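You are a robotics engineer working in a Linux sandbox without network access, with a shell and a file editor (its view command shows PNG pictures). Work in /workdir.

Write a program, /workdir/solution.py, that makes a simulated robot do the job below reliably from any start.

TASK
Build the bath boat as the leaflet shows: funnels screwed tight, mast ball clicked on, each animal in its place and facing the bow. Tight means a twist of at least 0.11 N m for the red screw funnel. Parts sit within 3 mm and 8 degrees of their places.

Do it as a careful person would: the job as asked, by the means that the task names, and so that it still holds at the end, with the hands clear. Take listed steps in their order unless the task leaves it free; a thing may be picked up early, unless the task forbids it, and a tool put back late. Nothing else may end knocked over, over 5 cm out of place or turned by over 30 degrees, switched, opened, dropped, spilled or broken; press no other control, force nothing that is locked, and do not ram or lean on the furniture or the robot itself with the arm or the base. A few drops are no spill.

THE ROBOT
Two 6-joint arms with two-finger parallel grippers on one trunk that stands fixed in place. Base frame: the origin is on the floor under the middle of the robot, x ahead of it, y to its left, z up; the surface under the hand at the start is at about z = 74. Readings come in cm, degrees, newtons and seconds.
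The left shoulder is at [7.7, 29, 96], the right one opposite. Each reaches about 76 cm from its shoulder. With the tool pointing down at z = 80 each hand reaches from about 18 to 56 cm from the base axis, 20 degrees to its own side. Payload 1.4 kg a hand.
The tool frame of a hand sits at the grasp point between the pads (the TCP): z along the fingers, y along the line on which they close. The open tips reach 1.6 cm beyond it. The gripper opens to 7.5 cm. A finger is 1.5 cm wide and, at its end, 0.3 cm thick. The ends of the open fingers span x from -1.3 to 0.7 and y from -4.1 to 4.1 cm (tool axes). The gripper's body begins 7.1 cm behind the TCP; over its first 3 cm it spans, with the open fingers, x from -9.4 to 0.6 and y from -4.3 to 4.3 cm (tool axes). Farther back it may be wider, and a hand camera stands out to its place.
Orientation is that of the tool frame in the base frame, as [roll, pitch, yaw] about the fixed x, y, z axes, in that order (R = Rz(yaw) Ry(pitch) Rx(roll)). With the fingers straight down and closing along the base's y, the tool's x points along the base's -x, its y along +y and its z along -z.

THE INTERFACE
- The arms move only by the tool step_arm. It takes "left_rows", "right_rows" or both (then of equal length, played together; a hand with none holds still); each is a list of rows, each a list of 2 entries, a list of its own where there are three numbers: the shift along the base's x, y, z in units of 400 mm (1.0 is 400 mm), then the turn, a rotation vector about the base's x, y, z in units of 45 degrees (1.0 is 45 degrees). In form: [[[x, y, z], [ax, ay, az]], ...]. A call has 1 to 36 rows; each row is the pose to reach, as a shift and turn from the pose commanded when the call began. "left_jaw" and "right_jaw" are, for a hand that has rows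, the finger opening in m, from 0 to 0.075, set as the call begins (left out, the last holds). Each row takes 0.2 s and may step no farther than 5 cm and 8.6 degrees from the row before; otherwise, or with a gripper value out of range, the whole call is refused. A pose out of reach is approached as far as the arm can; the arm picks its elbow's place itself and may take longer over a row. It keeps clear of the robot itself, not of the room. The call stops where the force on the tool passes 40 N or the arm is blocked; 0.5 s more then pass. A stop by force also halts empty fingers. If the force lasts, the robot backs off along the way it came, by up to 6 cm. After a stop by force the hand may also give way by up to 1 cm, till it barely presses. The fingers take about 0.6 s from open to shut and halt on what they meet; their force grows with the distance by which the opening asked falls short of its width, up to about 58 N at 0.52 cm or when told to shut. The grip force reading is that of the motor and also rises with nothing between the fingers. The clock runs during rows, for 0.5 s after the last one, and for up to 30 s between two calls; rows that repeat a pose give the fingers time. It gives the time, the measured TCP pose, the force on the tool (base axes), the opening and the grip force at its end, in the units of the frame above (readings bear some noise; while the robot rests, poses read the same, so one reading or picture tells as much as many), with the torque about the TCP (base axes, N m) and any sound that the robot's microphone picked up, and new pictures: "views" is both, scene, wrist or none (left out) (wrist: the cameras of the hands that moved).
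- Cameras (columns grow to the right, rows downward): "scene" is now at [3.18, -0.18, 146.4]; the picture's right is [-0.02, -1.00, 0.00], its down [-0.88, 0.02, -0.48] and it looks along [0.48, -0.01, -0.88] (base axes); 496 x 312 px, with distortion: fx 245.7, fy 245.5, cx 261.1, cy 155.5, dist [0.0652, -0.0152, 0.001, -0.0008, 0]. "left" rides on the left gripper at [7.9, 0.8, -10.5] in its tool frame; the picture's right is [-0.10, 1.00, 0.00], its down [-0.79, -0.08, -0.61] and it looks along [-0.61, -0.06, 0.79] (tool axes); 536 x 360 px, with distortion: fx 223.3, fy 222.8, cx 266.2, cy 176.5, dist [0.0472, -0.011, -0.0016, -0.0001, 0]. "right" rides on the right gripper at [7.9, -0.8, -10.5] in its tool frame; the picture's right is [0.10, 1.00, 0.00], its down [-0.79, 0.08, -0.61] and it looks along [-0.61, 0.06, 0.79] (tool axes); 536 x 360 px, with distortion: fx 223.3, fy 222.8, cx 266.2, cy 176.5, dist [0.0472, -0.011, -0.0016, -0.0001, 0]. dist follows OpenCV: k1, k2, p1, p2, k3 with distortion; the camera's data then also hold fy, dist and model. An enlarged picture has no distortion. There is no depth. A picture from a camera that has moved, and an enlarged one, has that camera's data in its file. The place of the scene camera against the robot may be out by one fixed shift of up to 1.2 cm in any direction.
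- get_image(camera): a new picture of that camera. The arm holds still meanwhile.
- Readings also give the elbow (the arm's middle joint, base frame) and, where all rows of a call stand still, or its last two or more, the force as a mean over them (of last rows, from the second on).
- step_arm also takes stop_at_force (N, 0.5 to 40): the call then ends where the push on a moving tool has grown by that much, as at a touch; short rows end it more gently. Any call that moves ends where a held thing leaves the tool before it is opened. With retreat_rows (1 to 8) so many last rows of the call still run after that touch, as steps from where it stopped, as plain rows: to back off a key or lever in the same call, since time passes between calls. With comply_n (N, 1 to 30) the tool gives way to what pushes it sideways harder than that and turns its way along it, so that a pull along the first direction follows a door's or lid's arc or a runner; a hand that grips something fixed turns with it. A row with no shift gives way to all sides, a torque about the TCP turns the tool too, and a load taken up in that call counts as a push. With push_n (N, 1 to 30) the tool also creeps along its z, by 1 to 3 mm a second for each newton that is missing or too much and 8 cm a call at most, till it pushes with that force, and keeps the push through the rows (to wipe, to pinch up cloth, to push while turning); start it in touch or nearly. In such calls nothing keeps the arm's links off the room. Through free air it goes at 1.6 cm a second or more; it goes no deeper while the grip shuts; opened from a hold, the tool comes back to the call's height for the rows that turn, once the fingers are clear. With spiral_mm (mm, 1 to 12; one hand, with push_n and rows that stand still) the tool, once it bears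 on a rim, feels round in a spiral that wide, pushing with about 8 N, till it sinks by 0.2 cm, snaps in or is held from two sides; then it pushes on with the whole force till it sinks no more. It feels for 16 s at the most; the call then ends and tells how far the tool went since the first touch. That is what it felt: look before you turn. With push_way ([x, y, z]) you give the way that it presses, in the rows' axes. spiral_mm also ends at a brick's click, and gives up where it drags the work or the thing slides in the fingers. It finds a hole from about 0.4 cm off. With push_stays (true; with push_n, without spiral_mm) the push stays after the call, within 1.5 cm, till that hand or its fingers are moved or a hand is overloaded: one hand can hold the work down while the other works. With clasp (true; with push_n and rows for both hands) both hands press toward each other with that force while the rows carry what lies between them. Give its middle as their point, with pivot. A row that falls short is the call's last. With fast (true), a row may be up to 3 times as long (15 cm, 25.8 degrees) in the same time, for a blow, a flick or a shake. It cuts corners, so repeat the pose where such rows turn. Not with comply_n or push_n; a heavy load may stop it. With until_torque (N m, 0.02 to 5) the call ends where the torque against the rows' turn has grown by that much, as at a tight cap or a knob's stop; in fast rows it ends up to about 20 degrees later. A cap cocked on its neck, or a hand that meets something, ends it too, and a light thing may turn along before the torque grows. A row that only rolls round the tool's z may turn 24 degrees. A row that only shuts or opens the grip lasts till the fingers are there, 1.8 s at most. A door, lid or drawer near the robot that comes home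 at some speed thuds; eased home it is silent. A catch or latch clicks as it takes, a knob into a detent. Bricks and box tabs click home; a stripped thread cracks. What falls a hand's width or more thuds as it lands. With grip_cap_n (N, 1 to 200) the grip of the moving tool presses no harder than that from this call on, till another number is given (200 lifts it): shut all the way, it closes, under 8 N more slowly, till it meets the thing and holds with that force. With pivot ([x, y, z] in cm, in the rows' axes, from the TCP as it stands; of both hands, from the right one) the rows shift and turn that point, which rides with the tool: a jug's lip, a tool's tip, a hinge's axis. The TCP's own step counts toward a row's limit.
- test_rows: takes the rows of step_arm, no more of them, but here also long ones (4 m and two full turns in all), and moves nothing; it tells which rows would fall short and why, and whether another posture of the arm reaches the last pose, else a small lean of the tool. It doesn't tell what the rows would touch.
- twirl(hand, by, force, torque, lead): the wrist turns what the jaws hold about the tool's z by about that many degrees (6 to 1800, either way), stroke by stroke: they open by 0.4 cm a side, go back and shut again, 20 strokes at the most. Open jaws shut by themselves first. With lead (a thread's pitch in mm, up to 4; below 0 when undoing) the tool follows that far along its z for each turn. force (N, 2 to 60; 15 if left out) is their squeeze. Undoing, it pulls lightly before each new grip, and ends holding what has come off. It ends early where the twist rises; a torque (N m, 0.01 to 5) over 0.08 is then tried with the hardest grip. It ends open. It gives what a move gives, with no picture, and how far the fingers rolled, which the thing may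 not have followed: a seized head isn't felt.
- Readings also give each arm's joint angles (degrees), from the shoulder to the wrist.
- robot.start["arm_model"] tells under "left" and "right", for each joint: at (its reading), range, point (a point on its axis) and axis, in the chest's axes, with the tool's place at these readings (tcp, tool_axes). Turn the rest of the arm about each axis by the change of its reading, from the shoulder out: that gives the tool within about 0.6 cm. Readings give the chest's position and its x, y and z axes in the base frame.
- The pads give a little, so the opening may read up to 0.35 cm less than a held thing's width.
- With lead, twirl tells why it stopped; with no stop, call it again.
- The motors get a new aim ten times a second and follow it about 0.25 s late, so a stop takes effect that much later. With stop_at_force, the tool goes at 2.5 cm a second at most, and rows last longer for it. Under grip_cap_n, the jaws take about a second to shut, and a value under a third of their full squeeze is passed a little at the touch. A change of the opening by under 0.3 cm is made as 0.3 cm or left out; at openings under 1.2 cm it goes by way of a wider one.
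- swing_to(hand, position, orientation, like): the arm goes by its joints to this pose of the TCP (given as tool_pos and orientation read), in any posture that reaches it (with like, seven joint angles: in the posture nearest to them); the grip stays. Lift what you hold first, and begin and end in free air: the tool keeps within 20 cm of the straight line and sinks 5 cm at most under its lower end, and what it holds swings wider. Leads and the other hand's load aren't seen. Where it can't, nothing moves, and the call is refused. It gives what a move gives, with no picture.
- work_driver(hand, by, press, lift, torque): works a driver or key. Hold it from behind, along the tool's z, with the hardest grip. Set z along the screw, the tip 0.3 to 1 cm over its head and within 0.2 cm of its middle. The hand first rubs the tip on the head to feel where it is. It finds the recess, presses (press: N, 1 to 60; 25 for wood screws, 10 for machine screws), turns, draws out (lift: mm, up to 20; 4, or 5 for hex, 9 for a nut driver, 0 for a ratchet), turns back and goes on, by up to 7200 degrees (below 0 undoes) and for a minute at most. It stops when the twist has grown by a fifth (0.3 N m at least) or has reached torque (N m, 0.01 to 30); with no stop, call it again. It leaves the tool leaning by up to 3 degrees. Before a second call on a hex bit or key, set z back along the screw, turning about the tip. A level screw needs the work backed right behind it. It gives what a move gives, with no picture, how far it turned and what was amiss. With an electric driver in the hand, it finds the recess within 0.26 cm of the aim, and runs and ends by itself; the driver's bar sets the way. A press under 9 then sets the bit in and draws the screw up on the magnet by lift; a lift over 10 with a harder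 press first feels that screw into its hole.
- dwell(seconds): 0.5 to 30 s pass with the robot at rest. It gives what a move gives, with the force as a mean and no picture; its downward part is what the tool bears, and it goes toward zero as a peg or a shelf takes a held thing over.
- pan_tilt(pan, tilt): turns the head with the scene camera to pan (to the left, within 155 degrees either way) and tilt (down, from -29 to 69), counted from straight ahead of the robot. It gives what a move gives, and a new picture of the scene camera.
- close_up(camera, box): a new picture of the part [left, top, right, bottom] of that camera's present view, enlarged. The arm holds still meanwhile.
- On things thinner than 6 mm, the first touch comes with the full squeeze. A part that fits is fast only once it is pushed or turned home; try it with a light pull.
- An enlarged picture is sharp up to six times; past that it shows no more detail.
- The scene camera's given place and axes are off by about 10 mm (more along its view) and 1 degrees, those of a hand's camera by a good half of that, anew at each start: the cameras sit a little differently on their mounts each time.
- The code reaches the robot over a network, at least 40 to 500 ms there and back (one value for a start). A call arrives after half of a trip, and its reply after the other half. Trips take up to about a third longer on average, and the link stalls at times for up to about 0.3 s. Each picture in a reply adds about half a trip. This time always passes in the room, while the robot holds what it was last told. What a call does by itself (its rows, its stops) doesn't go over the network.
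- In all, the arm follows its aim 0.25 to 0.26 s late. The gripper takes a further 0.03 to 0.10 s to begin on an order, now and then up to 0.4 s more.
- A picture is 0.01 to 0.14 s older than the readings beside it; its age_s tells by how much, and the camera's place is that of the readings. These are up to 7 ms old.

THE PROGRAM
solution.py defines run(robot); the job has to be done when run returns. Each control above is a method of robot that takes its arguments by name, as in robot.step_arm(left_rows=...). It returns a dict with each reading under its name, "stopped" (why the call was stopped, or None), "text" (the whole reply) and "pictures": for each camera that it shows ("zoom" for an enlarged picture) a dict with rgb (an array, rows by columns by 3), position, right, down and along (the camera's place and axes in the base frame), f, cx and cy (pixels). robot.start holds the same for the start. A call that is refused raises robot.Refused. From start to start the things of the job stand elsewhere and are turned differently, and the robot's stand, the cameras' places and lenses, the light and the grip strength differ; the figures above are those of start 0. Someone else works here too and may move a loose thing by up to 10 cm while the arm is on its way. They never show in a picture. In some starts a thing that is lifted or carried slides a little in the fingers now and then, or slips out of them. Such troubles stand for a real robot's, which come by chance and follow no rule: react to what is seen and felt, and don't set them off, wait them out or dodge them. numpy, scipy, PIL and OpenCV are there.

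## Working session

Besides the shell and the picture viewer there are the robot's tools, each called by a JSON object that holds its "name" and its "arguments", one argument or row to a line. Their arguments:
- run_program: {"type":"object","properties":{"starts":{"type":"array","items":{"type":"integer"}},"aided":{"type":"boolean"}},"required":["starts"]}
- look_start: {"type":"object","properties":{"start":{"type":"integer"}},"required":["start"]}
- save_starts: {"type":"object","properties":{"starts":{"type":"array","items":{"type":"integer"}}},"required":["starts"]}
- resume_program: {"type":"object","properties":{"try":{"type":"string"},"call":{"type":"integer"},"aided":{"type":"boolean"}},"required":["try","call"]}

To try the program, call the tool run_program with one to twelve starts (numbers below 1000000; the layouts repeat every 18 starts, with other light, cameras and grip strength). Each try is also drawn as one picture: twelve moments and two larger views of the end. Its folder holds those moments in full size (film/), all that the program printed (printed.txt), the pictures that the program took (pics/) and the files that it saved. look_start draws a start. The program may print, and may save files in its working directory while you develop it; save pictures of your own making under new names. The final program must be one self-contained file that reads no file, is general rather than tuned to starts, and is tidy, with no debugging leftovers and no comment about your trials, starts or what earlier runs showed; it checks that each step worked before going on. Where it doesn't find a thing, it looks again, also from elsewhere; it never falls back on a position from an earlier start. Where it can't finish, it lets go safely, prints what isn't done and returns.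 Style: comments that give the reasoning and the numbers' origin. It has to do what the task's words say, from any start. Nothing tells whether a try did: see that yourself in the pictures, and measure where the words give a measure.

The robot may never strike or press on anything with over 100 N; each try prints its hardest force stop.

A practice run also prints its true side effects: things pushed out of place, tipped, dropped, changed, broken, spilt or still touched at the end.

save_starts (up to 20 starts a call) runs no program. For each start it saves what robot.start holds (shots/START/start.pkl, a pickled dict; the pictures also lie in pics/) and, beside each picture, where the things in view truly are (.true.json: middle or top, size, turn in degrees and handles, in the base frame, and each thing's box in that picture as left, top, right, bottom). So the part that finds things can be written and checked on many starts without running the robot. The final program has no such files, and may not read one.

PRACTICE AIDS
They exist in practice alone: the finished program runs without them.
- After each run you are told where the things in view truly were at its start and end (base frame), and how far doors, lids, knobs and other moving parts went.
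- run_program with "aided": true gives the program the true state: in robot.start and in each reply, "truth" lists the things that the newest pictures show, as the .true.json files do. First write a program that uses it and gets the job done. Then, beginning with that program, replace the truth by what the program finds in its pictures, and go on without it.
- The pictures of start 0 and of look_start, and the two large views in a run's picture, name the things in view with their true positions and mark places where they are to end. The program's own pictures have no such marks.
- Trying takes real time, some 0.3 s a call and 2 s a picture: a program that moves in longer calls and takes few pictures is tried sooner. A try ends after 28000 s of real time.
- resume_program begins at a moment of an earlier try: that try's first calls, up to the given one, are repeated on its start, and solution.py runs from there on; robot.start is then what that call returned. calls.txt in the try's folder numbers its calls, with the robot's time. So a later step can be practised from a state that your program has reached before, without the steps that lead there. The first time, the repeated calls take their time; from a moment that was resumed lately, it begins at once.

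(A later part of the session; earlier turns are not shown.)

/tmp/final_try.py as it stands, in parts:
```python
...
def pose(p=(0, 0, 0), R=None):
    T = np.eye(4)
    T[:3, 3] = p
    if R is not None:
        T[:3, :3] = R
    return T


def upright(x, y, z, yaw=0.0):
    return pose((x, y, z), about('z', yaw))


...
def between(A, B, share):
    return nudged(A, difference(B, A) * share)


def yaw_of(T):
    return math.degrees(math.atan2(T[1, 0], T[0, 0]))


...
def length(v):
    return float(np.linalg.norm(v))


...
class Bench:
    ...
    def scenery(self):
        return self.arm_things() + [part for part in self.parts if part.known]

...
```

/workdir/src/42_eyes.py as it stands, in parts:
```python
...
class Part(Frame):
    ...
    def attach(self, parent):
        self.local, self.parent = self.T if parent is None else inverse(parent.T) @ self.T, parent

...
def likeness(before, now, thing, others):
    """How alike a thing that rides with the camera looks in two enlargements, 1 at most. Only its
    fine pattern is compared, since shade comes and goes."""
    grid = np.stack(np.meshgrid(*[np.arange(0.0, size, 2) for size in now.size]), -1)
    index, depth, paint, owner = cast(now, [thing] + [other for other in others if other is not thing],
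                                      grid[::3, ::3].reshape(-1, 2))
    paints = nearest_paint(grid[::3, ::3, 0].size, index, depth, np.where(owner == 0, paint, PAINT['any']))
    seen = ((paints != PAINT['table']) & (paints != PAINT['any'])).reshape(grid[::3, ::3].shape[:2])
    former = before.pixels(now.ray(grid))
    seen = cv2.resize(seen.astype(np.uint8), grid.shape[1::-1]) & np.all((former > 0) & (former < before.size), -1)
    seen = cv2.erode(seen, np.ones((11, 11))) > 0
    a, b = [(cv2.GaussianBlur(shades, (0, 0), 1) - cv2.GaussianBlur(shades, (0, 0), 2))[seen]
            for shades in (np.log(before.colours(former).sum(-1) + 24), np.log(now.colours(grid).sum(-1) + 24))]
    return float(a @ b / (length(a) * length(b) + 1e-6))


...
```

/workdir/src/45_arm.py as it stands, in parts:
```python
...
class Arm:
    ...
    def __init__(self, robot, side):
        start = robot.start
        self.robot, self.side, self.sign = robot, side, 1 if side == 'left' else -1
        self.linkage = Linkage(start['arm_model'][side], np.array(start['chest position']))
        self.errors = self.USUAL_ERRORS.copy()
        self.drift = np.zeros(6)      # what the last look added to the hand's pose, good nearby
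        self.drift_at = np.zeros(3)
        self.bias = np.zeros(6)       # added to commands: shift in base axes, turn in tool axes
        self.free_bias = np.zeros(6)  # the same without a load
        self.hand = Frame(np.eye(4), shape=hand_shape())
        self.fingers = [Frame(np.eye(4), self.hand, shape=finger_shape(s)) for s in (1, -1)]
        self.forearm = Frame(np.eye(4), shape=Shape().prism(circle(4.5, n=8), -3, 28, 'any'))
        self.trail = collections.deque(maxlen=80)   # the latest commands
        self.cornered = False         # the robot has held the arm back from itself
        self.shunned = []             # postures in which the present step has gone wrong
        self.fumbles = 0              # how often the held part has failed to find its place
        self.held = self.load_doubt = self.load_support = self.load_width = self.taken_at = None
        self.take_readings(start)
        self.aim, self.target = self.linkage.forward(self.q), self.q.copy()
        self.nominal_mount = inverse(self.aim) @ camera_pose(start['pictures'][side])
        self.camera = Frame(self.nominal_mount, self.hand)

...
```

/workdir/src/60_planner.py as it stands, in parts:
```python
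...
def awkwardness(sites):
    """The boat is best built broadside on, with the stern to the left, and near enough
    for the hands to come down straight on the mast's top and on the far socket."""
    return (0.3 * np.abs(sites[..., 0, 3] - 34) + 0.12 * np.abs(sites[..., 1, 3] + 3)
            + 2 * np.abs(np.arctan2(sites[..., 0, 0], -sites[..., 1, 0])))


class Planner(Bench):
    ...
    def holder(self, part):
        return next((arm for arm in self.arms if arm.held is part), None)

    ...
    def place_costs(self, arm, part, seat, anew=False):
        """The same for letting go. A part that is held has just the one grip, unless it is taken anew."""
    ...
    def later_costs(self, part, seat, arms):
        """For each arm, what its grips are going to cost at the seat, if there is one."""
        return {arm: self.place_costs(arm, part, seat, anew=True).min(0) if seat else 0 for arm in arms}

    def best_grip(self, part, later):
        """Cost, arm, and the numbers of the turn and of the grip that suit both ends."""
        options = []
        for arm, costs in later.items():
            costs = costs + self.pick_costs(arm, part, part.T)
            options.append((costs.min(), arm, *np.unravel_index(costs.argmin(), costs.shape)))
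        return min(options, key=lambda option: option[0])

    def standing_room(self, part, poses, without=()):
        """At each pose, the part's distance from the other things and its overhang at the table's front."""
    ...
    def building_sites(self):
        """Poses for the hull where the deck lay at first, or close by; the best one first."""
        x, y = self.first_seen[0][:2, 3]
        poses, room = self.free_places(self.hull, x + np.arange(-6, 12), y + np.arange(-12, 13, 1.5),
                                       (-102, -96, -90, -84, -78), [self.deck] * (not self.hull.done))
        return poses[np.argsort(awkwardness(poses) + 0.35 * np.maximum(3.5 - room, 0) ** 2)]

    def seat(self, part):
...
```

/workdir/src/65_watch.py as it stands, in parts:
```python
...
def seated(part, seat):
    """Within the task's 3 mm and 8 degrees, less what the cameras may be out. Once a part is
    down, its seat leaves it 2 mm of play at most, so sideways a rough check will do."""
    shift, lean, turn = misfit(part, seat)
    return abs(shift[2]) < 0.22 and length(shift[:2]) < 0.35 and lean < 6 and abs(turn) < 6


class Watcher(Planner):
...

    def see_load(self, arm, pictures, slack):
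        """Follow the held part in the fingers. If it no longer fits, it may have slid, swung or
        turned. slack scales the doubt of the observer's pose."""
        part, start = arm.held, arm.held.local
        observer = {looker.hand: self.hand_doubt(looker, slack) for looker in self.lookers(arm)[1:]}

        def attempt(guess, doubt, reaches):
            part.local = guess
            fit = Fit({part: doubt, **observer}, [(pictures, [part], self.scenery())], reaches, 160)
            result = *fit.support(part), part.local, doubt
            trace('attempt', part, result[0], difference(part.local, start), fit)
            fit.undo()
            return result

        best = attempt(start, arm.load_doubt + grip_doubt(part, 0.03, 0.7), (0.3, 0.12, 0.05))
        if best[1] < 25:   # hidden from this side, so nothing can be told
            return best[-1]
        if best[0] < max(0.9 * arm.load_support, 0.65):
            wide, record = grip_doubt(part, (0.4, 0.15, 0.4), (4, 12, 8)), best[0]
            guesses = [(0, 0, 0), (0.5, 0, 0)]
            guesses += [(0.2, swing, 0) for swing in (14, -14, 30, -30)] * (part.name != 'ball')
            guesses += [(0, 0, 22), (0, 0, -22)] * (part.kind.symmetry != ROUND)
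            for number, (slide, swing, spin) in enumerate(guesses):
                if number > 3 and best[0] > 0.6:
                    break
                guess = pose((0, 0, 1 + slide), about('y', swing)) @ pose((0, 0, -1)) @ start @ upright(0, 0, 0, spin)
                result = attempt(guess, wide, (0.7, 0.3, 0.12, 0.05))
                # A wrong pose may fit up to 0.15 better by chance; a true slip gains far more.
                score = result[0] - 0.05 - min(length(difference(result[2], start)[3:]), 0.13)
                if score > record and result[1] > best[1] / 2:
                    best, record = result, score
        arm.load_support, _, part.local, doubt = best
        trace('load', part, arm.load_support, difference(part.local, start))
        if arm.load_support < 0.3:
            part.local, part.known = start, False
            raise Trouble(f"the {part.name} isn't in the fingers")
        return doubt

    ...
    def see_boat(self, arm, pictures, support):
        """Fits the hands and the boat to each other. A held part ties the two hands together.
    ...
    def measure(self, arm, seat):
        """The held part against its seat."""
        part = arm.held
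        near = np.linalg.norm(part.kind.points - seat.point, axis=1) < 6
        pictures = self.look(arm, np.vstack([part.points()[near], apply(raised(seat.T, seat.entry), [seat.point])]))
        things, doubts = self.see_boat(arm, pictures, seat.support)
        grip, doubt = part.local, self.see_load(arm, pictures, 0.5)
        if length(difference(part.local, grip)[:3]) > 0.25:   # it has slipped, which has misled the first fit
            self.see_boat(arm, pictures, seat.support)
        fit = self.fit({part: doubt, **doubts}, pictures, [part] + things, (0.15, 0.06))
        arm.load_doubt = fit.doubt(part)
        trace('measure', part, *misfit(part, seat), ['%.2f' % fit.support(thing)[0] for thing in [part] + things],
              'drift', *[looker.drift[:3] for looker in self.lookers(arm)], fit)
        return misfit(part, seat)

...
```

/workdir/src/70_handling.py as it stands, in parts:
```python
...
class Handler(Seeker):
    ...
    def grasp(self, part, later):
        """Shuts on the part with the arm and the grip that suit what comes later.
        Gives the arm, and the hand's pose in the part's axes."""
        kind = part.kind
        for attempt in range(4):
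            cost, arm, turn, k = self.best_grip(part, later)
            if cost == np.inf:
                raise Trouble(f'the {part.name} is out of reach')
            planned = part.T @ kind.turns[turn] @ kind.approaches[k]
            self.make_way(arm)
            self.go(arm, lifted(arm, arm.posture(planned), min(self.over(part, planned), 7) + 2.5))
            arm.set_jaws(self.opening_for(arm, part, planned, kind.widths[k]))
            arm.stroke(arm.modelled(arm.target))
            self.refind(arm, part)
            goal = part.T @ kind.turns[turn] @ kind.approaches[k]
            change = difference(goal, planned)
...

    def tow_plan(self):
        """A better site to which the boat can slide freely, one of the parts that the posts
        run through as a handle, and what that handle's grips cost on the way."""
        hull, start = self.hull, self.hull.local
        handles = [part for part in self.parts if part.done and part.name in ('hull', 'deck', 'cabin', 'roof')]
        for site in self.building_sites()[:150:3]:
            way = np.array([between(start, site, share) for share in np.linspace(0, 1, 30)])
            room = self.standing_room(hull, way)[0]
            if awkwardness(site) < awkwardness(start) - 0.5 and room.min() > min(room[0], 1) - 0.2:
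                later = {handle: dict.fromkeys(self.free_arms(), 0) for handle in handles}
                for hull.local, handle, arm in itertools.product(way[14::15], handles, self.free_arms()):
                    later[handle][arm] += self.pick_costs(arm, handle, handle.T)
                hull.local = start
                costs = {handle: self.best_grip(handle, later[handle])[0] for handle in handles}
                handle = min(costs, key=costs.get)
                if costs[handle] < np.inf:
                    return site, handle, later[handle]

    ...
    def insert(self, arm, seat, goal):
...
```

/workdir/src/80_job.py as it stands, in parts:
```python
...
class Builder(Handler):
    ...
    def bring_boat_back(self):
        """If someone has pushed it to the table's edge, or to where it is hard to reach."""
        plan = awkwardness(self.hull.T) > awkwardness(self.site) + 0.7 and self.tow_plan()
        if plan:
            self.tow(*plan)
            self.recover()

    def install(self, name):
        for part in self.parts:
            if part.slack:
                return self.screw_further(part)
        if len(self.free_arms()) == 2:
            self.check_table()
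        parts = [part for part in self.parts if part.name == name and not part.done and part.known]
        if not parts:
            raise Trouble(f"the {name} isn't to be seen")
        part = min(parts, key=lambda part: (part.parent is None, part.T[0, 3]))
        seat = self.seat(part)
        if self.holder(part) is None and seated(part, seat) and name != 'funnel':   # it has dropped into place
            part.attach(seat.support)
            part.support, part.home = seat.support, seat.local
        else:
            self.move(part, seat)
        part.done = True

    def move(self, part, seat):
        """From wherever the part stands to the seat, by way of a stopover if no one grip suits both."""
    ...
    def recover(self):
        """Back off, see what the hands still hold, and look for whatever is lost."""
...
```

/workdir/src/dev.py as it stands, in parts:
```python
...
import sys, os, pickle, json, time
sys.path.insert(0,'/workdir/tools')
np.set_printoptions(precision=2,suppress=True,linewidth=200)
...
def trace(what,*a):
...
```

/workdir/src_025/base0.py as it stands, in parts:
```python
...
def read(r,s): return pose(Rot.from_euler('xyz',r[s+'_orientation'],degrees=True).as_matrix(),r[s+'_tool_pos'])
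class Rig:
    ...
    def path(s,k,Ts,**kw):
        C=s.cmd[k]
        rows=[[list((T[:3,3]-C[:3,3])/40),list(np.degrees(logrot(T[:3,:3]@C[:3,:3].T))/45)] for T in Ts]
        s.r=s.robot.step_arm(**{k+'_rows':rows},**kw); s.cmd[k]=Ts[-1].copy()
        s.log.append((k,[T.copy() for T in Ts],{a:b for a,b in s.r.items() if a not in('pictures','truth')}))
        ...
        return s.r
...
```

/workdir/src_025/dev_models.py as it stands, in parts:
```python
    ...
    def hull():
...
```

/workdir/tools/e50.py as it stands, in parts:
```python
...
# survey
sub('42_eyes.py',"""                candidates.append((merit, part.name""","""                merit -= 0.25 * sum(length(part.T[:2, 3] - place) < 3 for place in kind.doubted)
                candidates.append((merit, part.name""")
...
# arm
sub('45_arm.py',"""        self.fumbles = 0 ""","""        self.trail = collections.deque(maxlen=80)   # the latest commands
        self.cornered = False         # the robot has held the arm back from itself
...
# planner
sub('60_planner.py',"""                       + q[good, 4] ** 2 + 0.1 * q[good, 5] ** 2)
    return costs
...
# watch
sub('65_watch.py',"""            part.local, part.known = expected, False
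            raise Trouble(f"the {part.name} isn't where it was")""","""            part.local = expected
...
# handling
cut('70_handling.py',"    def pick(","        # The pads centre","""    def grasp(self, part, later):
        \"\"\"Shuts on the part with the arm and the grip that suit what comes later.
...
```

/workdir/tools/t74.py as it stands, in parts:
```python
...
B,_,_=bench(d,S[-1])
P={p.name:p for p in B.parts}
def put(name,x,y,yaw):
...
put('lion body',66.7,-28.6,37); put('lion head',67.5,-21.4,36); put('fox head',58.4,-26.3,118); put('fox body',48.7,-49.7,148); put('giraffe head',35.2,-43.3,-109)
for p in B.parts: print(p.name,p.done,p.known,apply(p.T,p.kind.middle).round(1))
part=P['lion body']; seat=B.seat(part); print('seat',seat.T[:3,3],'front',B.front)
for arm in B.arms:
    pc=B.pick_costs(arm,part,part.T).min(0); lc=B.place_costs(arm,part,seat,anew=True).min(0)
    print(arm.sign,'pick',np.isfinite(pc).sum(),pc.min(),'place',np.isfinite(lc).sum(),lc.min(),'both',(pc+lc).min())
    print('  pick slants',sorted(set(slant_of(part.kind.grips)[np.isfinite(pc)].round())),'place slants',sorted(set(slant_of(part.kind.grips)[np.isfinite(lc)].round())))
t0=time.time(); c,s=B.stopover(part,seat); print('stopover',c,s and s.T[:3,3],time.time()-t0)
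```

View /workdir/pics/a.png

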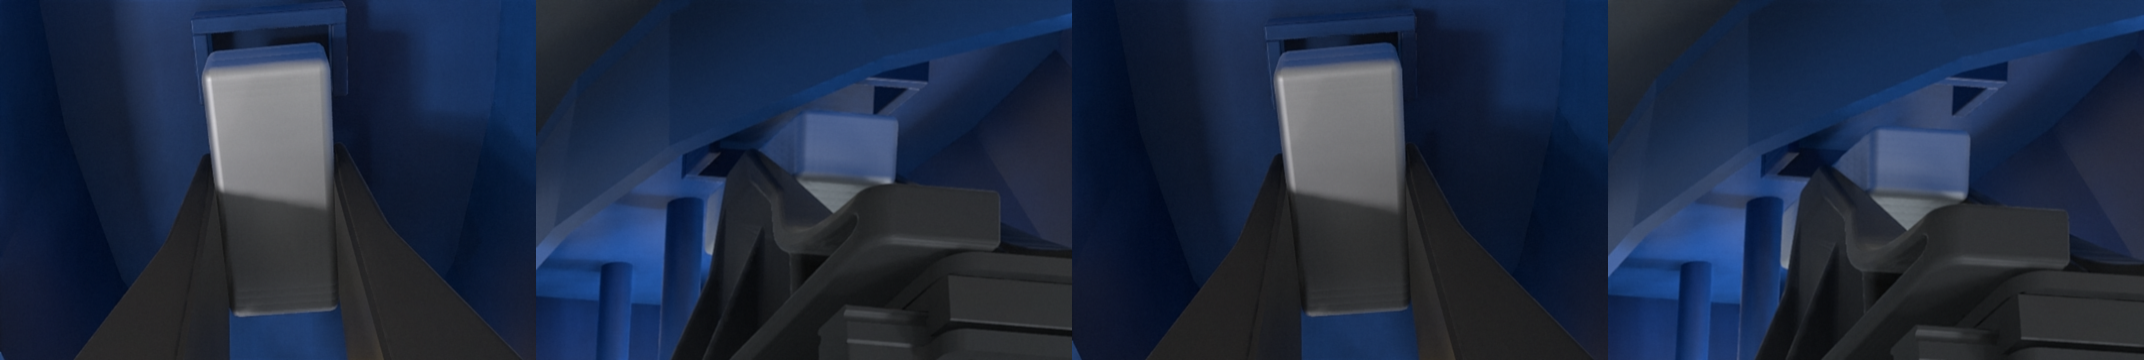

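```bash
cd /workdir && python - <<'E'
import sys; sys.path.insert(0,'/workdir/tools'); from ed import *
sub('42_eyes.py','''    return float(a @ b / (length(a) * length(b) + 1e-6))''','''    return float(a @ b / (length(a) * length(b) + 1e-6)) if len(a) > 300 else 0.0''')
sub('45_arm.py','''        self.held = self.load_doubt = self.load_support = self.load_width = self.taken_at = None''','''        self.held = self.load_doubt = self.load_support = self.load_width = self.load_picture = self.taken_at = None''')
sub('65_watch.py','''    def see_load(self, arm, pictures, slack):
        """Follow the held part in the fingers. If it no longer fits, it may have slid, swung or
        turned. slack scales the doubt of the observer's pose."""''','''    def see_load(self, arm, pictures, slack, unmoved=False):
        """Follow the held part in the fingers. If it no longer fits, it may have slid, swung or
        turned, unless it is known to be unmoved. slack scales the doubt of the observer's pose."""''')
sub('65_watch.py','''        if best[0] < max(0.9 * arm.load_support, 0.65):''','''        if best[0] < max(0.9 * arm.load_support, 0.65) and not unmoved:''')
sub('65_watch.py','''        if arm.load_support < 0.3:''','''        if arm.load_support < 0.3 and not unmoved:''')
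sub('65_watch.py','''        things, doubts = self.see_boat(arm, pictures, seat.support)
        grip, doubt = part.local, self.see_load(arm, pictures, 0.5)''','''        things, doubts = self.see_boat(arm, pictures, seat.support)
        # In a socket of its own colour a part loses its outline, and wrong poses fit as well as the true
        # one. But the holder's camera shows whether it has moved: that takes the likeness from 0.9 to 0.4 or less.
        before, arm.load_picture = arm.load_picture, pictures[1]
        unmoved = before is not None and likeness(before, pictures[1], part, self.scenery()) > 0.7
        trace('unmoved', unmoved)
        grip, doubt = part.local, self.see_load(arm, pictures, 0.5, unmoved)''')
sub('70_handling.py','''        for attempt in range(4):
            shift, lean, turn = self.measure(arm, seat)
            if attempt and''','''        for attempt in range(4):
            arm.load_picture = None   # in free air each look may put the last one right
            shift, lean, turn = self.measure(arm, seat)
            if attempt and''')
E
grep -n "self.measure(" src/[0-9]*.py; grep -n "def snap" -A25 src/dev.py | head -60; cd tools; python - <<'E'
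s=open('t74.py').read()
s=s[:s.index("for p in B.parts: print")]+'''
for p in B.parts:
    if not p.done: p.known=False
def costs():
    out=[]; keep=[]
    for name in ('lion body','fox body','giraffe head','lion head','fox head'):
        part=P[name]; seat=B.seat(part)
        out.append([float(B.place_costs(arm,part,seat,anew=True).min()) for arm in B.arms])
        keep.append((part,part.parent,part.local)); part.parent,part.local,part.done,part.known=seat.support,seat.local,True,True
    for part,a,b in keep: part.parent,part.local,part.done,part.known=a,b,False,False
    return out
for y in (-1,4):
  for yaw in (-102,-94,-86,-78):
    for x in (30,31,32.3,33,34,35,36,38):
        put('hull',x,y,yaw); print(y,yaw,x,'aw %.2f'%awkwardness(B.hull.T),' | '.join('%5.1f %5.1f'%tuple(c) for c in costs()))
'''
open('t78.py','w').write(s)
E
cd ..; tools/go.sh '{}'; cd tools; timeout 280 python t78.py
```

```text
src/70_handling.py:244:            shift, lean, turn = self.measure(arm, seat)
src/70_handling.py:260:            shift = self.measure(arm, seat)[0]
src/70_handling.py:285:            if down(misfit(arm.held, seat)[0]) or down(self.measure(arm, seat)[0]):
src/70_handling.py:301:        arm.held.done = heard or self.measure(arm, seat)[0][2] < 0.15
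83:def snapped(name):
84-    f=getattr(Builder,name)
85-    def g(B,*a,**k):
86-        if SNAPS is not None and hasattr(B,'head_data'):
87-            st=state(B); st.pop('start'); st.pop('head'); st['what']=name; st['kw']=k
88-            st['args']=[('arm',B.arms.index(x)) if isinstance(x,Arm) else ('part',B.parts.index(x)) if isinstance(x,Part) else ('seat',None if x.support is None else B.parts.index(x.support),x.local,x.entry,x.point,x.fall) if isinstance(x,Seat) else ('val',x) for x in a]
89-            with open('snaps.pkl','ab') as out: pickle.dump(st,out)
90-        return f(B,*a,**k)
91-    setattr(Builder,name,g)
92-if 'OFFLINE' not in os.environ:
93-    for _n in('refind','measure','confirm','check_load','check_table','check_boat','locate'): snapped(_n)
94-def restore(robot):
95-    r=robot.robot
96-    if r.start['t']<0.5:
97-        B=Builder(robot); B.start0=dict(r.start); orig=robot.robot.pan_tilt
98-        class Tap:
99-            def __getattr__(s,n):
100-                if n!='pan_tilt': return getattr(r,n)
101-                def f(**k): x=orig(**k); B.head_data=x['pictures']['scene']; return x
102-                return f
103-        robot.robot=Tap(); return B,0
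104-    st=pickle.load(open('/workdir/'+DEV['resume'],'rb')); robot.start=st['start']; robot.n=st['n']; B=Builder(robot); B.start0=st['start']; B.head_data=st['head']
105-    fr=lambda f:None if f is None else B.parts[f[1]] if f[0]=='part' else B.arms[f[1]].hand
106-    B.__dict__.update(st['B']); B.head=Eye(robot,'scene',Frame(st['headT']),st['head'])
107-    for a,s in zip(B.arms,st['arms']): a.camera.local=s.pop('camera'); a.held=fr(s.pop('held')); a.__dict__.update(s); a.update_frames()
108-    for p,s in zip(B.parts,st['parts']): p.parent=fr(s.pop('parent')); p.support=fr(s.pop('support',None)); p.__dict__.update(s)
[('check_table', 994)]
-1 -102 30 aw 1.78   inf   inf |   4.9   2.4 |   0.1   0.1 |   2.5   2.5 |   3.7   1.7
-1 -102 31 aw 1.48   inf   inf |   inf   2.4 |   0.2   0.1 |   2.6   2.5 |   3.7   1.7
-1 -102 32.3 aw 1.09   inf   inf |   inf   2.4 |   0.4   0.1 |   2.9   2.5 |   3.7   1.7
-1 -102 33 aw 0.88   4.5   inf |   inf   2.4 |   0.4   0.1 |   3.0   2.5 |   3.8   1.7
-1 -102 34 aw 0.58   3.4   inf |   inf   2.4 |   0.4   0.1 |   3.0   2.5 |   3.8   1.7
-1 -102 35 aw 0.60   3.5   inf |   inf   2.4 |   0.7   0.1 |   2.2   2.5 |   3.8   1.7
-1 -102 36 aw 0.90   4.0   inf |   inf   2.4 |   0.7   0.1 |   2.2   2.5 |   4.0   1.8
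-1 -102 38 aw 1.50   4.0   9.6 |   inf   2.8 |   1.1   0.1 |   2.2   2.5 |   5.2   2.4
-1 -94 30 aw 1.42   inf   inf |   4.1   2.4 |   0.6   0.1 |   2.4   2.5 |   3.7   1.7
-1 -94 31 aw 1.12   inf   inf |   4.8   2.4 |   0.6   0.1 |   2.4   2.5 |   3.7   1.7
-1 -94 32.3 aw 0.73   inf   inf |   inf   2.4 |   0.6   0.1 |   2.4   2.5 |   3.7   1.7
-1 -94 33 aw 0.52   3.9   inf |   inf   2.4 |   0.7   0.1 |   2.4   2.5 |   3.7   1.8
-1 -94 34 aw 0.22   2.6   inf |   inf   2.4 |   0.7   0.1 |   2.1   2.5 |   3.7   2.1
-1 -94 35 aw 0.42   2.6   inf |   inf   2.5 |   0.7   0.1 |   2.1   2.5 |   3.7   2.4
-1 -94 36 aw 0.72   2.6   inf |   inf   2.8 |   0.8   0.1 |   2.1   2.5 |   3.7   3.4
-1 -94 38 aw 1.32   2.9   9.5 |   inf   3.9 |   0.8   0.1 |   2.1   2.5 |   4.1   4.0
-1 -86 30 aw 1.32   inf   inf |   3.3   2.3 |   0.7   0.1 |   2.4   2.5 |   3.7   1.8
-1 -86 31 aw 1.02   inf   inf |   4.0   2.3 |   0.7   0.1 |   2.4   2.5 |   3.7   2.1
-1 -86 32.3 aw 0.63   4.2   inf |   5.0   2.3 |   1.3   0.1 |   2.4   2.5 |   3.7   2.4
-1 -86 33 aw 0.42   2.8   inf |   6.4   2.5 |   1.4   0.1 |   2.3   2.5 |   3.7   2.9
-1 -86 34 aw 0.22   2.6   inf |   inf   2.8 |   1.8   0.1 |   2.1   2.5 |   3.7   3.5
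-1 -86 35 aw 0.52   2.6   inf |   inf   3.1 |   2.0   0.1 |   2.1   2.5 |   3.7   3.7
-1 -86 36 aw 0.82   2.6  19.5 |   inf   3.9 |   2.1   0.1 |   2.1   2.5 |   3.7   4.0
-1 -86 38 aw 1.42   2.6   9.4 |   inf   inf |   2.4   0.1 |   2.1   2.5 |   3.7   4.2
-1 -78 30 aw 1.50   inf   inf |   2.6   2.3 |   1.4   0.1 |   2.3   2.5 |   3.6   2.6
-1 -78 31 aw 1.20   inf   inf |   2.9   2.5 |   1.4   0.1 |   2.3   2.5 |   3.6   2.9
-1 -78 32.3 aw 0.81   3.7   inf |   3.9   2.8 |   1.4   0.1 |   2.0   2.5 |   3.6   3.6
-1 -78 33 aw 0.60   2.5   inf |   4.1   3.0 |   1.7   0.1 |   2.0   2.5 |   3.6   3.8
-1 -78 34 aw 0.58   2.5   inf |   5.7   3.9 |   1.7   0.1 |   2.0   2.5 |   3.6   4.0
-1 -78 35 aw 0.88   2.5  15.1 |   inf   4.2 |   1.7   0.1 |   2.0   2.5 |   3.6   4.0
-1 -78 36 aw 1.18   2.5  15.1 |   inf   4.8 |   2.2   0.1 |   2.0   2.5 |   3.6   4.0
-1 -78 38 aw 1.78   2.6   9.3 |   inf   inf |   2.8   0.1 |   2.0   2.6 |   3.7   4.9
4 -102 30 aw 2.34   inf   inf |   2.3   2.4 |   0.0   0.1 |   2.8   2.5 |   2.9   1.7
4 -102 31 aw 2.04   inf   inf |   2.6   2.4 |   0.1   0.1 |   3.1   2.5 |   3.8   1.7
4 -102 32.3 aw 1.65   inf   inf |   2.9   2.4 |   0.1   0.1 |   3.3   2.5 |   3.8   1.7
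4 -102 33 aw 1.44   inf   inf |   3.1   2.4 |   0.1   0.1 |   3.6   2.5 |   3.8   1.7
4 -102 34 aw 1.14   4.0   5.1 |   4.5   2.4 |   0.1   0.1 |   3.0   2.5 |   3.8   1.7
4 -102 35 aw 1.15   4.0   4.3 |   inf   2.6 |   0.1   0.1 |   2.2   2.5 |   3.8   1.9
4 -102 36 aw 1.45   4.0   4.4 |   inf   3.1 |   0.1   0.1 |   2.2   2.5 |   3.8   2.2
4 -102 38 aw 2.05   4.0   9.6 |   inf   3.9 |   0.1   0.1 |   2.2   2.5 |   4.0   4.0
4 -94 30 aw 1.96   inf   inf |   2.3   2.4 |   0.1   0.1 |   2.4   2.5 |   2.7   1.7
4 -94 31 aw 1.66   inf   inf |   2.4   2.4 |   0.1   0.1 |   2.4   2.5 |   3.0   1.7
4 -94 32.3 aw 1.27   inf   inf |   2.8   2.5 |   0.1   0.1 |   2.5   2.5 |   3.7   2.1
4 -94 33 aw 1.06   3.9   inf |   3.0   2.7 |   0.1   0.1 |   2.5   2.5 |   3.7   2.3
4 -94 34 aw 0.76   2.7   inf |   4.2   3.1 |   0.1   0.1 |   2.1   2.5 |   3.7   3.5
4 -94 35 aw 0.96   2.9   inf |   4.9   3.8 |   0.1   0.1 |   2.1   2.5 |   3.7   3.8
4 -94 36 aw 1.26   3.1   inf |   inf   4.0 |   0.1   0.1 |   2.1   2.5 |   3.8   4.2
4 -94 38 aw 1.86   3.5   9.5 |   inf   inf |   0.4   0.1 |   2.2   2.5 |   3.8   5.0
4 -86 30 aw 1.86   inf   inf |   2.3   2.5 |   0.1   0.1 |   2.4   2.5 |   2.5   2.3
4 -86 31 aw 1.56   inf   inf |   2.3   2.8 |   0.1   0.1 |   2.4   2.5 |   2.7   3.4
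4 -86 32.3 aw 1.17   4.3   inf |   2.5   3.5 |   0.1   0.1 |   2.4   2.5 |   3.7   3.7
4 -86 33 aw 0.96   2.8   inf |   2.7   3.8 |   0.1   0.1 |   2.4   2.5 |   3.7   3.9
4 -86 34 aw 0.76   2.6   inf |   3.0   4.1 |   0.1   0.1 |   2.1   2.5 |   3.7   4.1
4 -86 35 aw 1.06   2.6   inf |   4.2   5.2 |   0.2   0.1 |   2.1   2.5 |   3.7   4.4
4 -86 36 aw 1.36   2.6  19.5 |   5.1   inf |   0.7   0.1 |   2.1   2.5 |   3.7   5.0
4 -86 38 aw 1.96   2.6   9.4 |   inf   inf |   0.7   0.1 |   2.1   2.5 |   3.7   5.0
4 -78 30 aw 2.05   inf   inf |   2.4   3.1 |   0.1   0.1 |   2.3   2.5 |   2.2   3.7
4 -78 31 aw 1.75   inf   inf |   2.4   3.9 |   0.1   0.1 |   2.4   2.5 |   2.5   4.0
4 -78 32.3 aw 1.36   3.7   inf |   2.4   4.3 |   0.1   0.1 |   2.0   2.5 |   2.8   4.0
4 -78 33 aw 1.15   2.5   inf |   2.4   5.1 |   0.1   0.1 |   2.0   2.5 |   3.0   4.2
4 -78 34 aw 1.14   2.5   inf |   2.7   inf |   0.4   0.1 |   2.0   2.5 |   3.7   4.5
4 -78 35 aw 1.44   2.6  15.1 |   3.3   inf |   0.6   0.1 |   2.0   2.5 |   3.7   5.0
4 -78 36 aw 1.74   2.6  15.1 |   4.1   inf |   0.6   0.1 |   2.0   2.5 |   3.7   5.0
4 -78 38 aw 2.34   2.6   9.3 |   inf   inf |   0.9   0.1 |   2.1   2.5 |   3.7   4.9
```

```bash
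cd /workdir && for d in runs/0[34]*_start*; do [ -f $d/log.txt ] && awk -v d=$d '$3=="====="{s=$4" "$5" "$6} $3=="tow"{print d, s, "|", $0}' $d/log.txt | cut -c1-200; done; sed -n 60,82p src/dev.py
```

```text
runs/031_start37 3 ballast  |  225  334 tow hull left [34.29 -6.31 74.  ] y-90.1 l0.0 [35.07 -4.7  74.  ] y-102.0 l0.0 [35.13 -4.78 74.  ] y-101.6 l0.0
runs/031_start37 5 cabin  |  360  552 tow deck right [35.16 -4.89 74.  ] y-101.6 l0.0 [34.07 -6.2  74.  ] y-90.0 l0.0 [34.33 -5.76 74.  ] y-90.0 l0.0
runs/031_start37 7 funnel  |  456  712 tow deck left [34.14 -5.8  74.  ] y-90.1 l0.0 [35.07  4.3  74.  ] y-102.0 l0.0 [34.94  3.9  74.  ] y-102.4 l0.0
runs/031_start37 10 buoy  |  886 1589 tow deck right [34.89  4.33 74.  ] y-102.7 l0.0 [34.07 -3.2  74.  ] y-90.0 l0.0 [34.19 -2.14 74.  ] y-90.5 l0.0
runs/031_start37 14 giraffe body | 1090 1932 tow deck right [34.23 -2.17 74.  ] y-89.7 l0.0 [38.07  2.8  74.  ] y-102.0 l0.0 [37.47  2.25 74.  ] y-101.1 l0.0
runs/031_start37 19 fox head | 1371 2458 tow roof left [37.59  2.21 74.  ] y-102.2 l0.0 [34.07 -3.2  74.  ] y-90.0 l0.0 [35.2  -2.83 74.  ] y-89.5 l0.0
runs/031_start38 3 ballast  |  230  324 tow hull right [33.73 -4.49 74.  ] y-90.1 l0.0 [36.84 -4.56 74.  ] y-90.0 l0.0 [36.63 -4.54 74.  ] y-89.6 l0.0
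runs/031_start38 5 cabin  |  326  472 tow deck left [36.67 -4.52 74.  ] y-90.0 l0.0 [33.84 -4.56 74.  ] y-90.0 l0.0 [34.71 -4.58 74.  ] y-90.0 l0.0
runs/031_start38 7 funnel  |  427  622 tow deck left [34.66 -4.5  74.  ] y-90.3 l0.0 [36.84  1.44 74.  ] y-84.0 l0.0 [36.79  0.66 74.  ] y-85.3 l0.0
runs/031_start38 10 buoy  |  856 1446 tow deck right [36.87  2.52 74.  ] y-94.5 l0.0 [33.84 -3.06 74.  ] y-90.0 l0.0 [34.11 -2.15 74.  ] y-90.6 l0.0
runs/031_start38 14 giraffe body | 1109 1838 tow deck right [33.82 -2.18 74.  ] y-90.2 l0.0 [37.84  2.94 74.  ] y-102.0 l0.0 [37.19  2.32 74.  ] y-101.3 l0.0
runs/031_start38 19 fox head | 1349 2265 tow roof left [37.35  2.23 74.  ] y-101.5 l0.0 [33.84 -3.06 74.  ] y-90.0 l0.0 [35.12 -2.25 74.  ] y-89.5 l0.0
runs/031_start39 3 ballast  |  237  352 tow hull left [39.18 -3.52 74.  ] y-90.2 l0.0 [40.28  2.45 74.  ] y-102.0 l0.0 [40.23  2.18 74.  ] y-101.9 l0.0
runs/031_start39 5 cabin  |  472  705 tow deck right [39.67  2.13 74.  ] y-103.3 l0.0 [39.28 -3.55 74.  ] y-90.0 l0.0 [39.48 -2.95 74.  ] y-89.8 l0.0
runs/031_start39 7 funnel  |  568  862 tow deck left [39.14 -3.04 74.  ] y-90.3 l0.0 [40.28  0.95 74.  ] y-102.0 l0.0 [39.88  0.65 74.  ] y-102.4 l0.0
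runs/031_start39 10 buoy  | 1027 1768 tow deck right [38.71  2.01 74.  ] y-114.3 l0.0 [39.28 -3.55 74.  ] y-90.0 l0.0 [39.34 -2.73 74.  ] y-90.1 l0.0
runs/031_start39 14 giraffe body | 1240 2144 tow deck right [39.1  -2.73 74.  ] y-90.5 l0.0 [40.28  2.45 74.  ] y-102.0 l0.0 [40.    1.78 74.  ] y-102.3 l0.0
runs/031_start39 19 fox head | 1577 2797 tow roof left [40.26  1.95 74.  ] y-102.6 l0.0 [39.28 -3.55 74.  ] y-90.0 l0.0 [40.07 -2.94 74.  ] y-90.0 l0.0
runs/031_start41 9 mast  |  833 1367 tow deck left [26.33  6.27 74.  ] y-142.7 l0.0 [33.85  4.84 74.  ] y-90.0 l0.0 [33.66  5.01 74.  ] y-91.0 l0.0
runs/032_start49 12 pennant  |  953 1643 tow deck right [32.54 -0.79 74.  ] y-90.4 l0.0 [34.04 -2.18 74.  ] y-90.0 l0.0 [33.35 -1.93 74.  ] y-89.7 l0.0
runs/032_start59 9 mast  |  819 1396 tow deck left [26.11  6.24 74.  ] y-136.8 l0.0 [34.07  3.93 74.  ] y-90.0 l0.0 [33.78  4.18 74.  ] y-90.6 l0.0
runs/035_start50 8 funnel  |  699 1122 tow deck left [37.13  8.   74.  ] y-75.6 l0.0 [34.87  4.33 74.  ] y-90.0 l0.0 [35.23  4.5  74.  ] y-89.9 l0.0
runs/035_start58 12 pennant  |  996 1593 tow deck right [35.15 -3.61 74.  ] y-106.4 l0.0 [34.78 -3.45 74.  ] y-90.0 l0.0 [35.04 -3.41 74.  ] y-91.5 l0.0
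runs/035_start62 9 mast  |  964 1825 tow deck left [33.31  1.25 74.  ] y-104.8 l0.0 [33.96 -0.57 74.  ] y-90.0 l0.0 [33.72 -0.15 74.  ] y-90.2 l0.0
runs/035_start66 9 mast  |  819 1401 tow deck left [38.11 -1.1  74.  ] y-101.7 l0.0 [36.86 -2.43 74.  ] y-90.0 l0.0 [36.83 -1.98 74.  ] y-89.8 l0.0
runs/035_start67 8 funnel  |  621  996 tow deck right [32.04 -1.74 74.  ] y-105.8 l0.0 [34.39 -2.53 74.  ] y-90.0 l0.0 [34.29 -2.71 74.  ] y-91.0 l0.0
runs/036_start67 8 funnel  |  734 1143 tow deck left [37.43 -2.72 74.  ] y-107.2 l0.0 [34.39 -2.53 74.  ] y-90.0 l0.0 [34.78 -2.33 74.  ] y-90.5 l0.0
runs/038_start85 9 mast  |  856 1448 tow deck left [30.71 -0.69 74.  ] y-93.6 l0.0 [33.71 -2.04 74.  ] y-90.0 l0.0 [33.13 -1.84 74.  ] y-89.4 l0.0
runs/040_start102 17 giraffe head | 1127 1800 tow deck right [37.7  -1.38 74.  ] y-98.9 l0.0 [36.5  -2.28 74.  ] y-90.0 l0.0 [36.61 -1.78 74.  ] y-89.2 l0.0
runs/040_start103 9 mast  |  832 1581 tow deck left [31.61 -1.66 74.  ] y-95.7 l0.0 [34.21 -2.72 74.  ] y-90.0 l0.0 [33.58 -2.46 74.  ] y-89.7 l0.0
runs/040_start95 9 mast  |  836 1596 tow deck left [30.77  3.59 74.  ] y-116.7 l0.0 [35.41  4.43 74.  ] y-90.0 l0.0 [35.25  4.39 74.  ] y-90.6 l0.0
runs/040_start98 9 mast  |  777 1260 tow deck left [33.42  1.21 74.  ] y-102.2 l0.0 [33.9  -0.13 74.  ] y-90.0 l0.0 [33.83  0.03 74.  ] y-90.5 l0.0
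runs/043_start237 20 end  | 1467 2400 tow roof left [39.47 -2.12 74.  ] y-108.6 l0.0 [39.58 -3.3  74.  ] y-90.0 l0.0 [39.9  -3.11 74.  ] y-90.9 l0.0
            elif isinstance(x,np.ndarray) and x.shape==(6,) and abs(x[3:]).max()<.6 and not (x==x.round(1)).all(): out.append(D(x))
            elif isinstance(x,(float,np.floating)): out.append('%.2f'%x)
            else: out.append(str(x))
        log(what,*out)
def check(b):
    n=int(os.getcwd().split('start')[-1].split('_')[0])
    if n>17: return
    NAMES={'blue boat hull':'hull','steel ballast bar':'ballast','red paddle wheel':'wheel','cream boat deck':'deck','white boat cabin':'cabin','green cabin roof':'roof','brown boat mast':'mast','striped lifebuoy':'buoy','yellow pennant':'pennant','red screw funnel':'funnel','red mast ball':'ball'}
    OFFS={'hull':-2.25,'pennant':-1.35,'fox head':.5,'giraffe head':.4,'lion head':.15}; out=[]
    for t in json.load(open(f'/workdir/shots/{n}/pics/000_scene.true.json'))['things']:
        k=NAMES.get(t['name'],t['name']); T=upright(*t['centre'][:2],74,t['yaw'])@pose((-OFFS.get(k,0),0,0))
        e=sorted([p.T[:2,3]-T[:2,3] for p in b.parts if p.name==k and p.known],key=length)
        if e: out.append('%s %s'%(k,(e[0]*10).round().astype(int)))
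    log('check mm',' '.join(out))
def state(B,step=0):
    fr=lambda f:None if f is None else ('part',B.parts.index(f)) if f in B.parts else ('hand',[a.hand for a in B.arms].index(f))
    st=dict(step=step,n=ROBOT[0].n,start=B.start0,head=B.head_data,headT=B.head.frame.local,
      observer=B.observer and B.arms.index(B.observer),B={k:v for k,v in B.__dict__.items() if isinstance(v,(np.ndarray,float,int,np.floating)) or k=='first_seen'},
      arms=[{**{k:v for k,v in a.__dict__.items() if isinstance(v,(np.ndarray,float,np.floating,int))},'camera':a.camera.local,'held':fr(a.held)} for a in B.arms],
      parts=[{**{k:v for k,v in p.__dict__.items() if k not in('kind','shape','parent','support')},'parent':fr(p.parent),'support':fr(p.support)} for p in B.parts])
    return st
def checkpoint(B,step): pickle.dump(state(B,step),open('ck%02d.pkl'%step,'wb')); log('CHECKPOINT',step,'call',ROBOT[0].n)
SNAPS=[]
```

```bash
cd /workdir && python - <<'E'
import sys; sys.path.insert(0,'/workdir/tools'); from ed import *
sub('70_handling.py','''    def tow_plan(self):
        """A better site to which the boat can slide freely, one of the parts that the posts
        run through as a handle, and what that handle's grips cost on the way."""
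        hull, start = self.hull, self.hull.local
        handles = [part for part in self.parts if part.done and part.name in ('hull', 'deck', 'cabin', 'roof')]
        for site in self.building_sites()[:150:3]:
            way = np.array([between(start, site, share) for share in np.linspace(0, 1, 30)])
            room = self.standing_room(hull, way)[0]
            if awkwardness(site) < awkwardness(start) - 0.5 and room.min() > min(room[0], 1) - 0.2:
''','''    def tow_plan(self, suits):
        """A site that suits the boat and to which it can slide freely, one of the parts that the
        posts run through as a handle, and what that handle's grips cost on the way."""
        hull, start = self.hull, self.hull.local
        handles = [part for part in self.parts if part.done and part.name in ('hull', 'deck', 'cabin', 'roof')]
        for site in self.building_sites()[:150:3]:
            way = np.array([between(start, site, share) for share in np.linspace(0, 1, 30)])
            room, hull.local = self.standing_room(hull, way)[0], site
            good, hull.local = room.min() > min(room[0], 1) - 0.2 and suits(), start
            if good:
''')
sub('80_job.py','''        plan = awkwardness(self.hull.T) > awkwardness(self.site) + 0.7 and self.tow_plan()
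        if plan:
            self.tow(*plan)
            self.recover()
''','''        now = awkwardness(self.hull.T)
        if now > awkwardness(self.site) + 0.7:
            self.shift_boat(lambda: awkwardness(self.hull.T) < now - 0.5)

    def bring_seat_in_reach(self, part):
        """Between cabin and mast a hand fits only one way, and the arms can give it that pose at
        both sockets only while the boat stands within a span of some 4 cm."""

        def cost():
            return min(costs.min() for costs in self.later_costs(part, self.seat(part), self.arms).values())

        if cost() > 15:
            self.shift_boat(lambda: cost() < 7)

    def shift_boat(self, suits):
        plan = self.tow_plan(suits)
        if plan:
            self.tow(*plan)
            self.recover()
''')
sub('80_job.py','''        seat = self.seat(part)
        if self.holder(part) is None and seated(part, seat) and name != 'funnel':   # it has dropped into place
            part.attach(seat.support)
            part.support, part.home = seat.support, seat.local
        else:
            self.move(part, seat)
''','''        seat = self.seat(part)
        if self.holder(part) is None and seated(part, seat) and name != 'funnel':   # it has dropped into place
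            part.attach(seat.support)
            part.support, part.home = seat.support, seat.local
        else:
            if part.parent is None and name.endswith('body'):
                self.bring_seat_in_reach(part)
            self.move(part, seat)
''')
sub('60_planner.py','''    """The boat is best built broadside on, with the stern to the left, and near enough
    for the hands to come down straight on the mast's top and on the far socket."""
    return (0.3 * np.abs(sites[..., 0, 3] - 34) + 0.12 * np.abs(sites[..., 1, 3] + 3)
            + 2 * np.abs(np.arctan2(sites[..., 0, 0], -sites[..., 1, 0])))''','''    """The boat is best built broadside on, with the stern to the left, and near enough for the hands
    to come down straight on the mast's top and on the far socket, yet not too near for the other one."""
    x, y = sites[..., 0, 3], sites[..., 1, 3]
    return (0.3 * np.abs(x - 34.5) + 0.6 * np.maximum(33.5 - x, 0) + 0.12 * np.abs(y + 3)
            + 2 * np.abs(np.arctan2(sites[..., 0, 0], -sites[..., 1, 0])))''')
E
tools/go.sh '{}'; cd tools; python - <<'E'
s=open('t74.py').read()
s=s[:s.index("for p in B.parts: print")]+'''
B.first_seen=[upright(38.4,-3,74,97)]+list(B.first_seen)[1:]
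def tow(site,handle,later):
    print('  TOW to',site[:2,3].round(1),round(yaw_of(site)),handle.name,[ (a.sign,round(float(np.min(c)),1)) for a,c in later.items()], 'grip cost',round(B.best_grip(handle,later)[0],1)); B.hull.local=site
B.tow=tow; B.recover=lambda:None
for name,x,y,yaw in (('lion body',32.3,-1,-94),('lion body',31,4,-102),('fox body',38,4.6,-88),('fox body',39,1,-80),('lion body',35,0,-90)):
    put('hull',x,y,yaw); t0=time.time(); print(name,x,y,yaw)
    if name=='fox body':
        l=P['lion body']; s=B.seat(l); keep=l.local; l.parent,l.local,l.done=s.support,s.local,True
    B.bring_seat_in_reach(P[name]); print('  ',round(time.time()-t0,1),'s; cost now',min(c.min() for c in B.later_costs(P[name],B.seat(P[name]),B.arms).values()))
    if name=='fox body': l.parent,l.local,l.done=None,keep,False
'''
open('t79.py','w').write(s)
E
timeout 280 python t79.py
```

```text
[('check_table', 994)]
lion body 32.3 -1 -94
  TOW to [34.4 -3. ] -90 deck [(1, inf), (-1, 2.3)] grip cost 3.4
   0.3 s; cost now 2.600033568430182
lion body 31 4 -102
  TOW to [34.4 -3. ] -90 deck [(1, inf), (-1, 2.3)] grip cost 3.3
   0.3 s; cost now 2.600033568430182
fox body 38 4.6 -88
  TOW to [34.4 -3. ] -90 deck [(1, inf), (-1, 2.3)] grip cost 10.0
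   0.3 s; cost now 2.6448859825633075
fox body 39 1 -80
  TOW to [34.4 -3. ] -90 deck [(1, inf), (-1, 2.3)] grip cost 4.4
   0.3 s; cost now 2.6448859825633075
lion body 35 0 -90
   0.1 s; cost now 2.607841241767382
```

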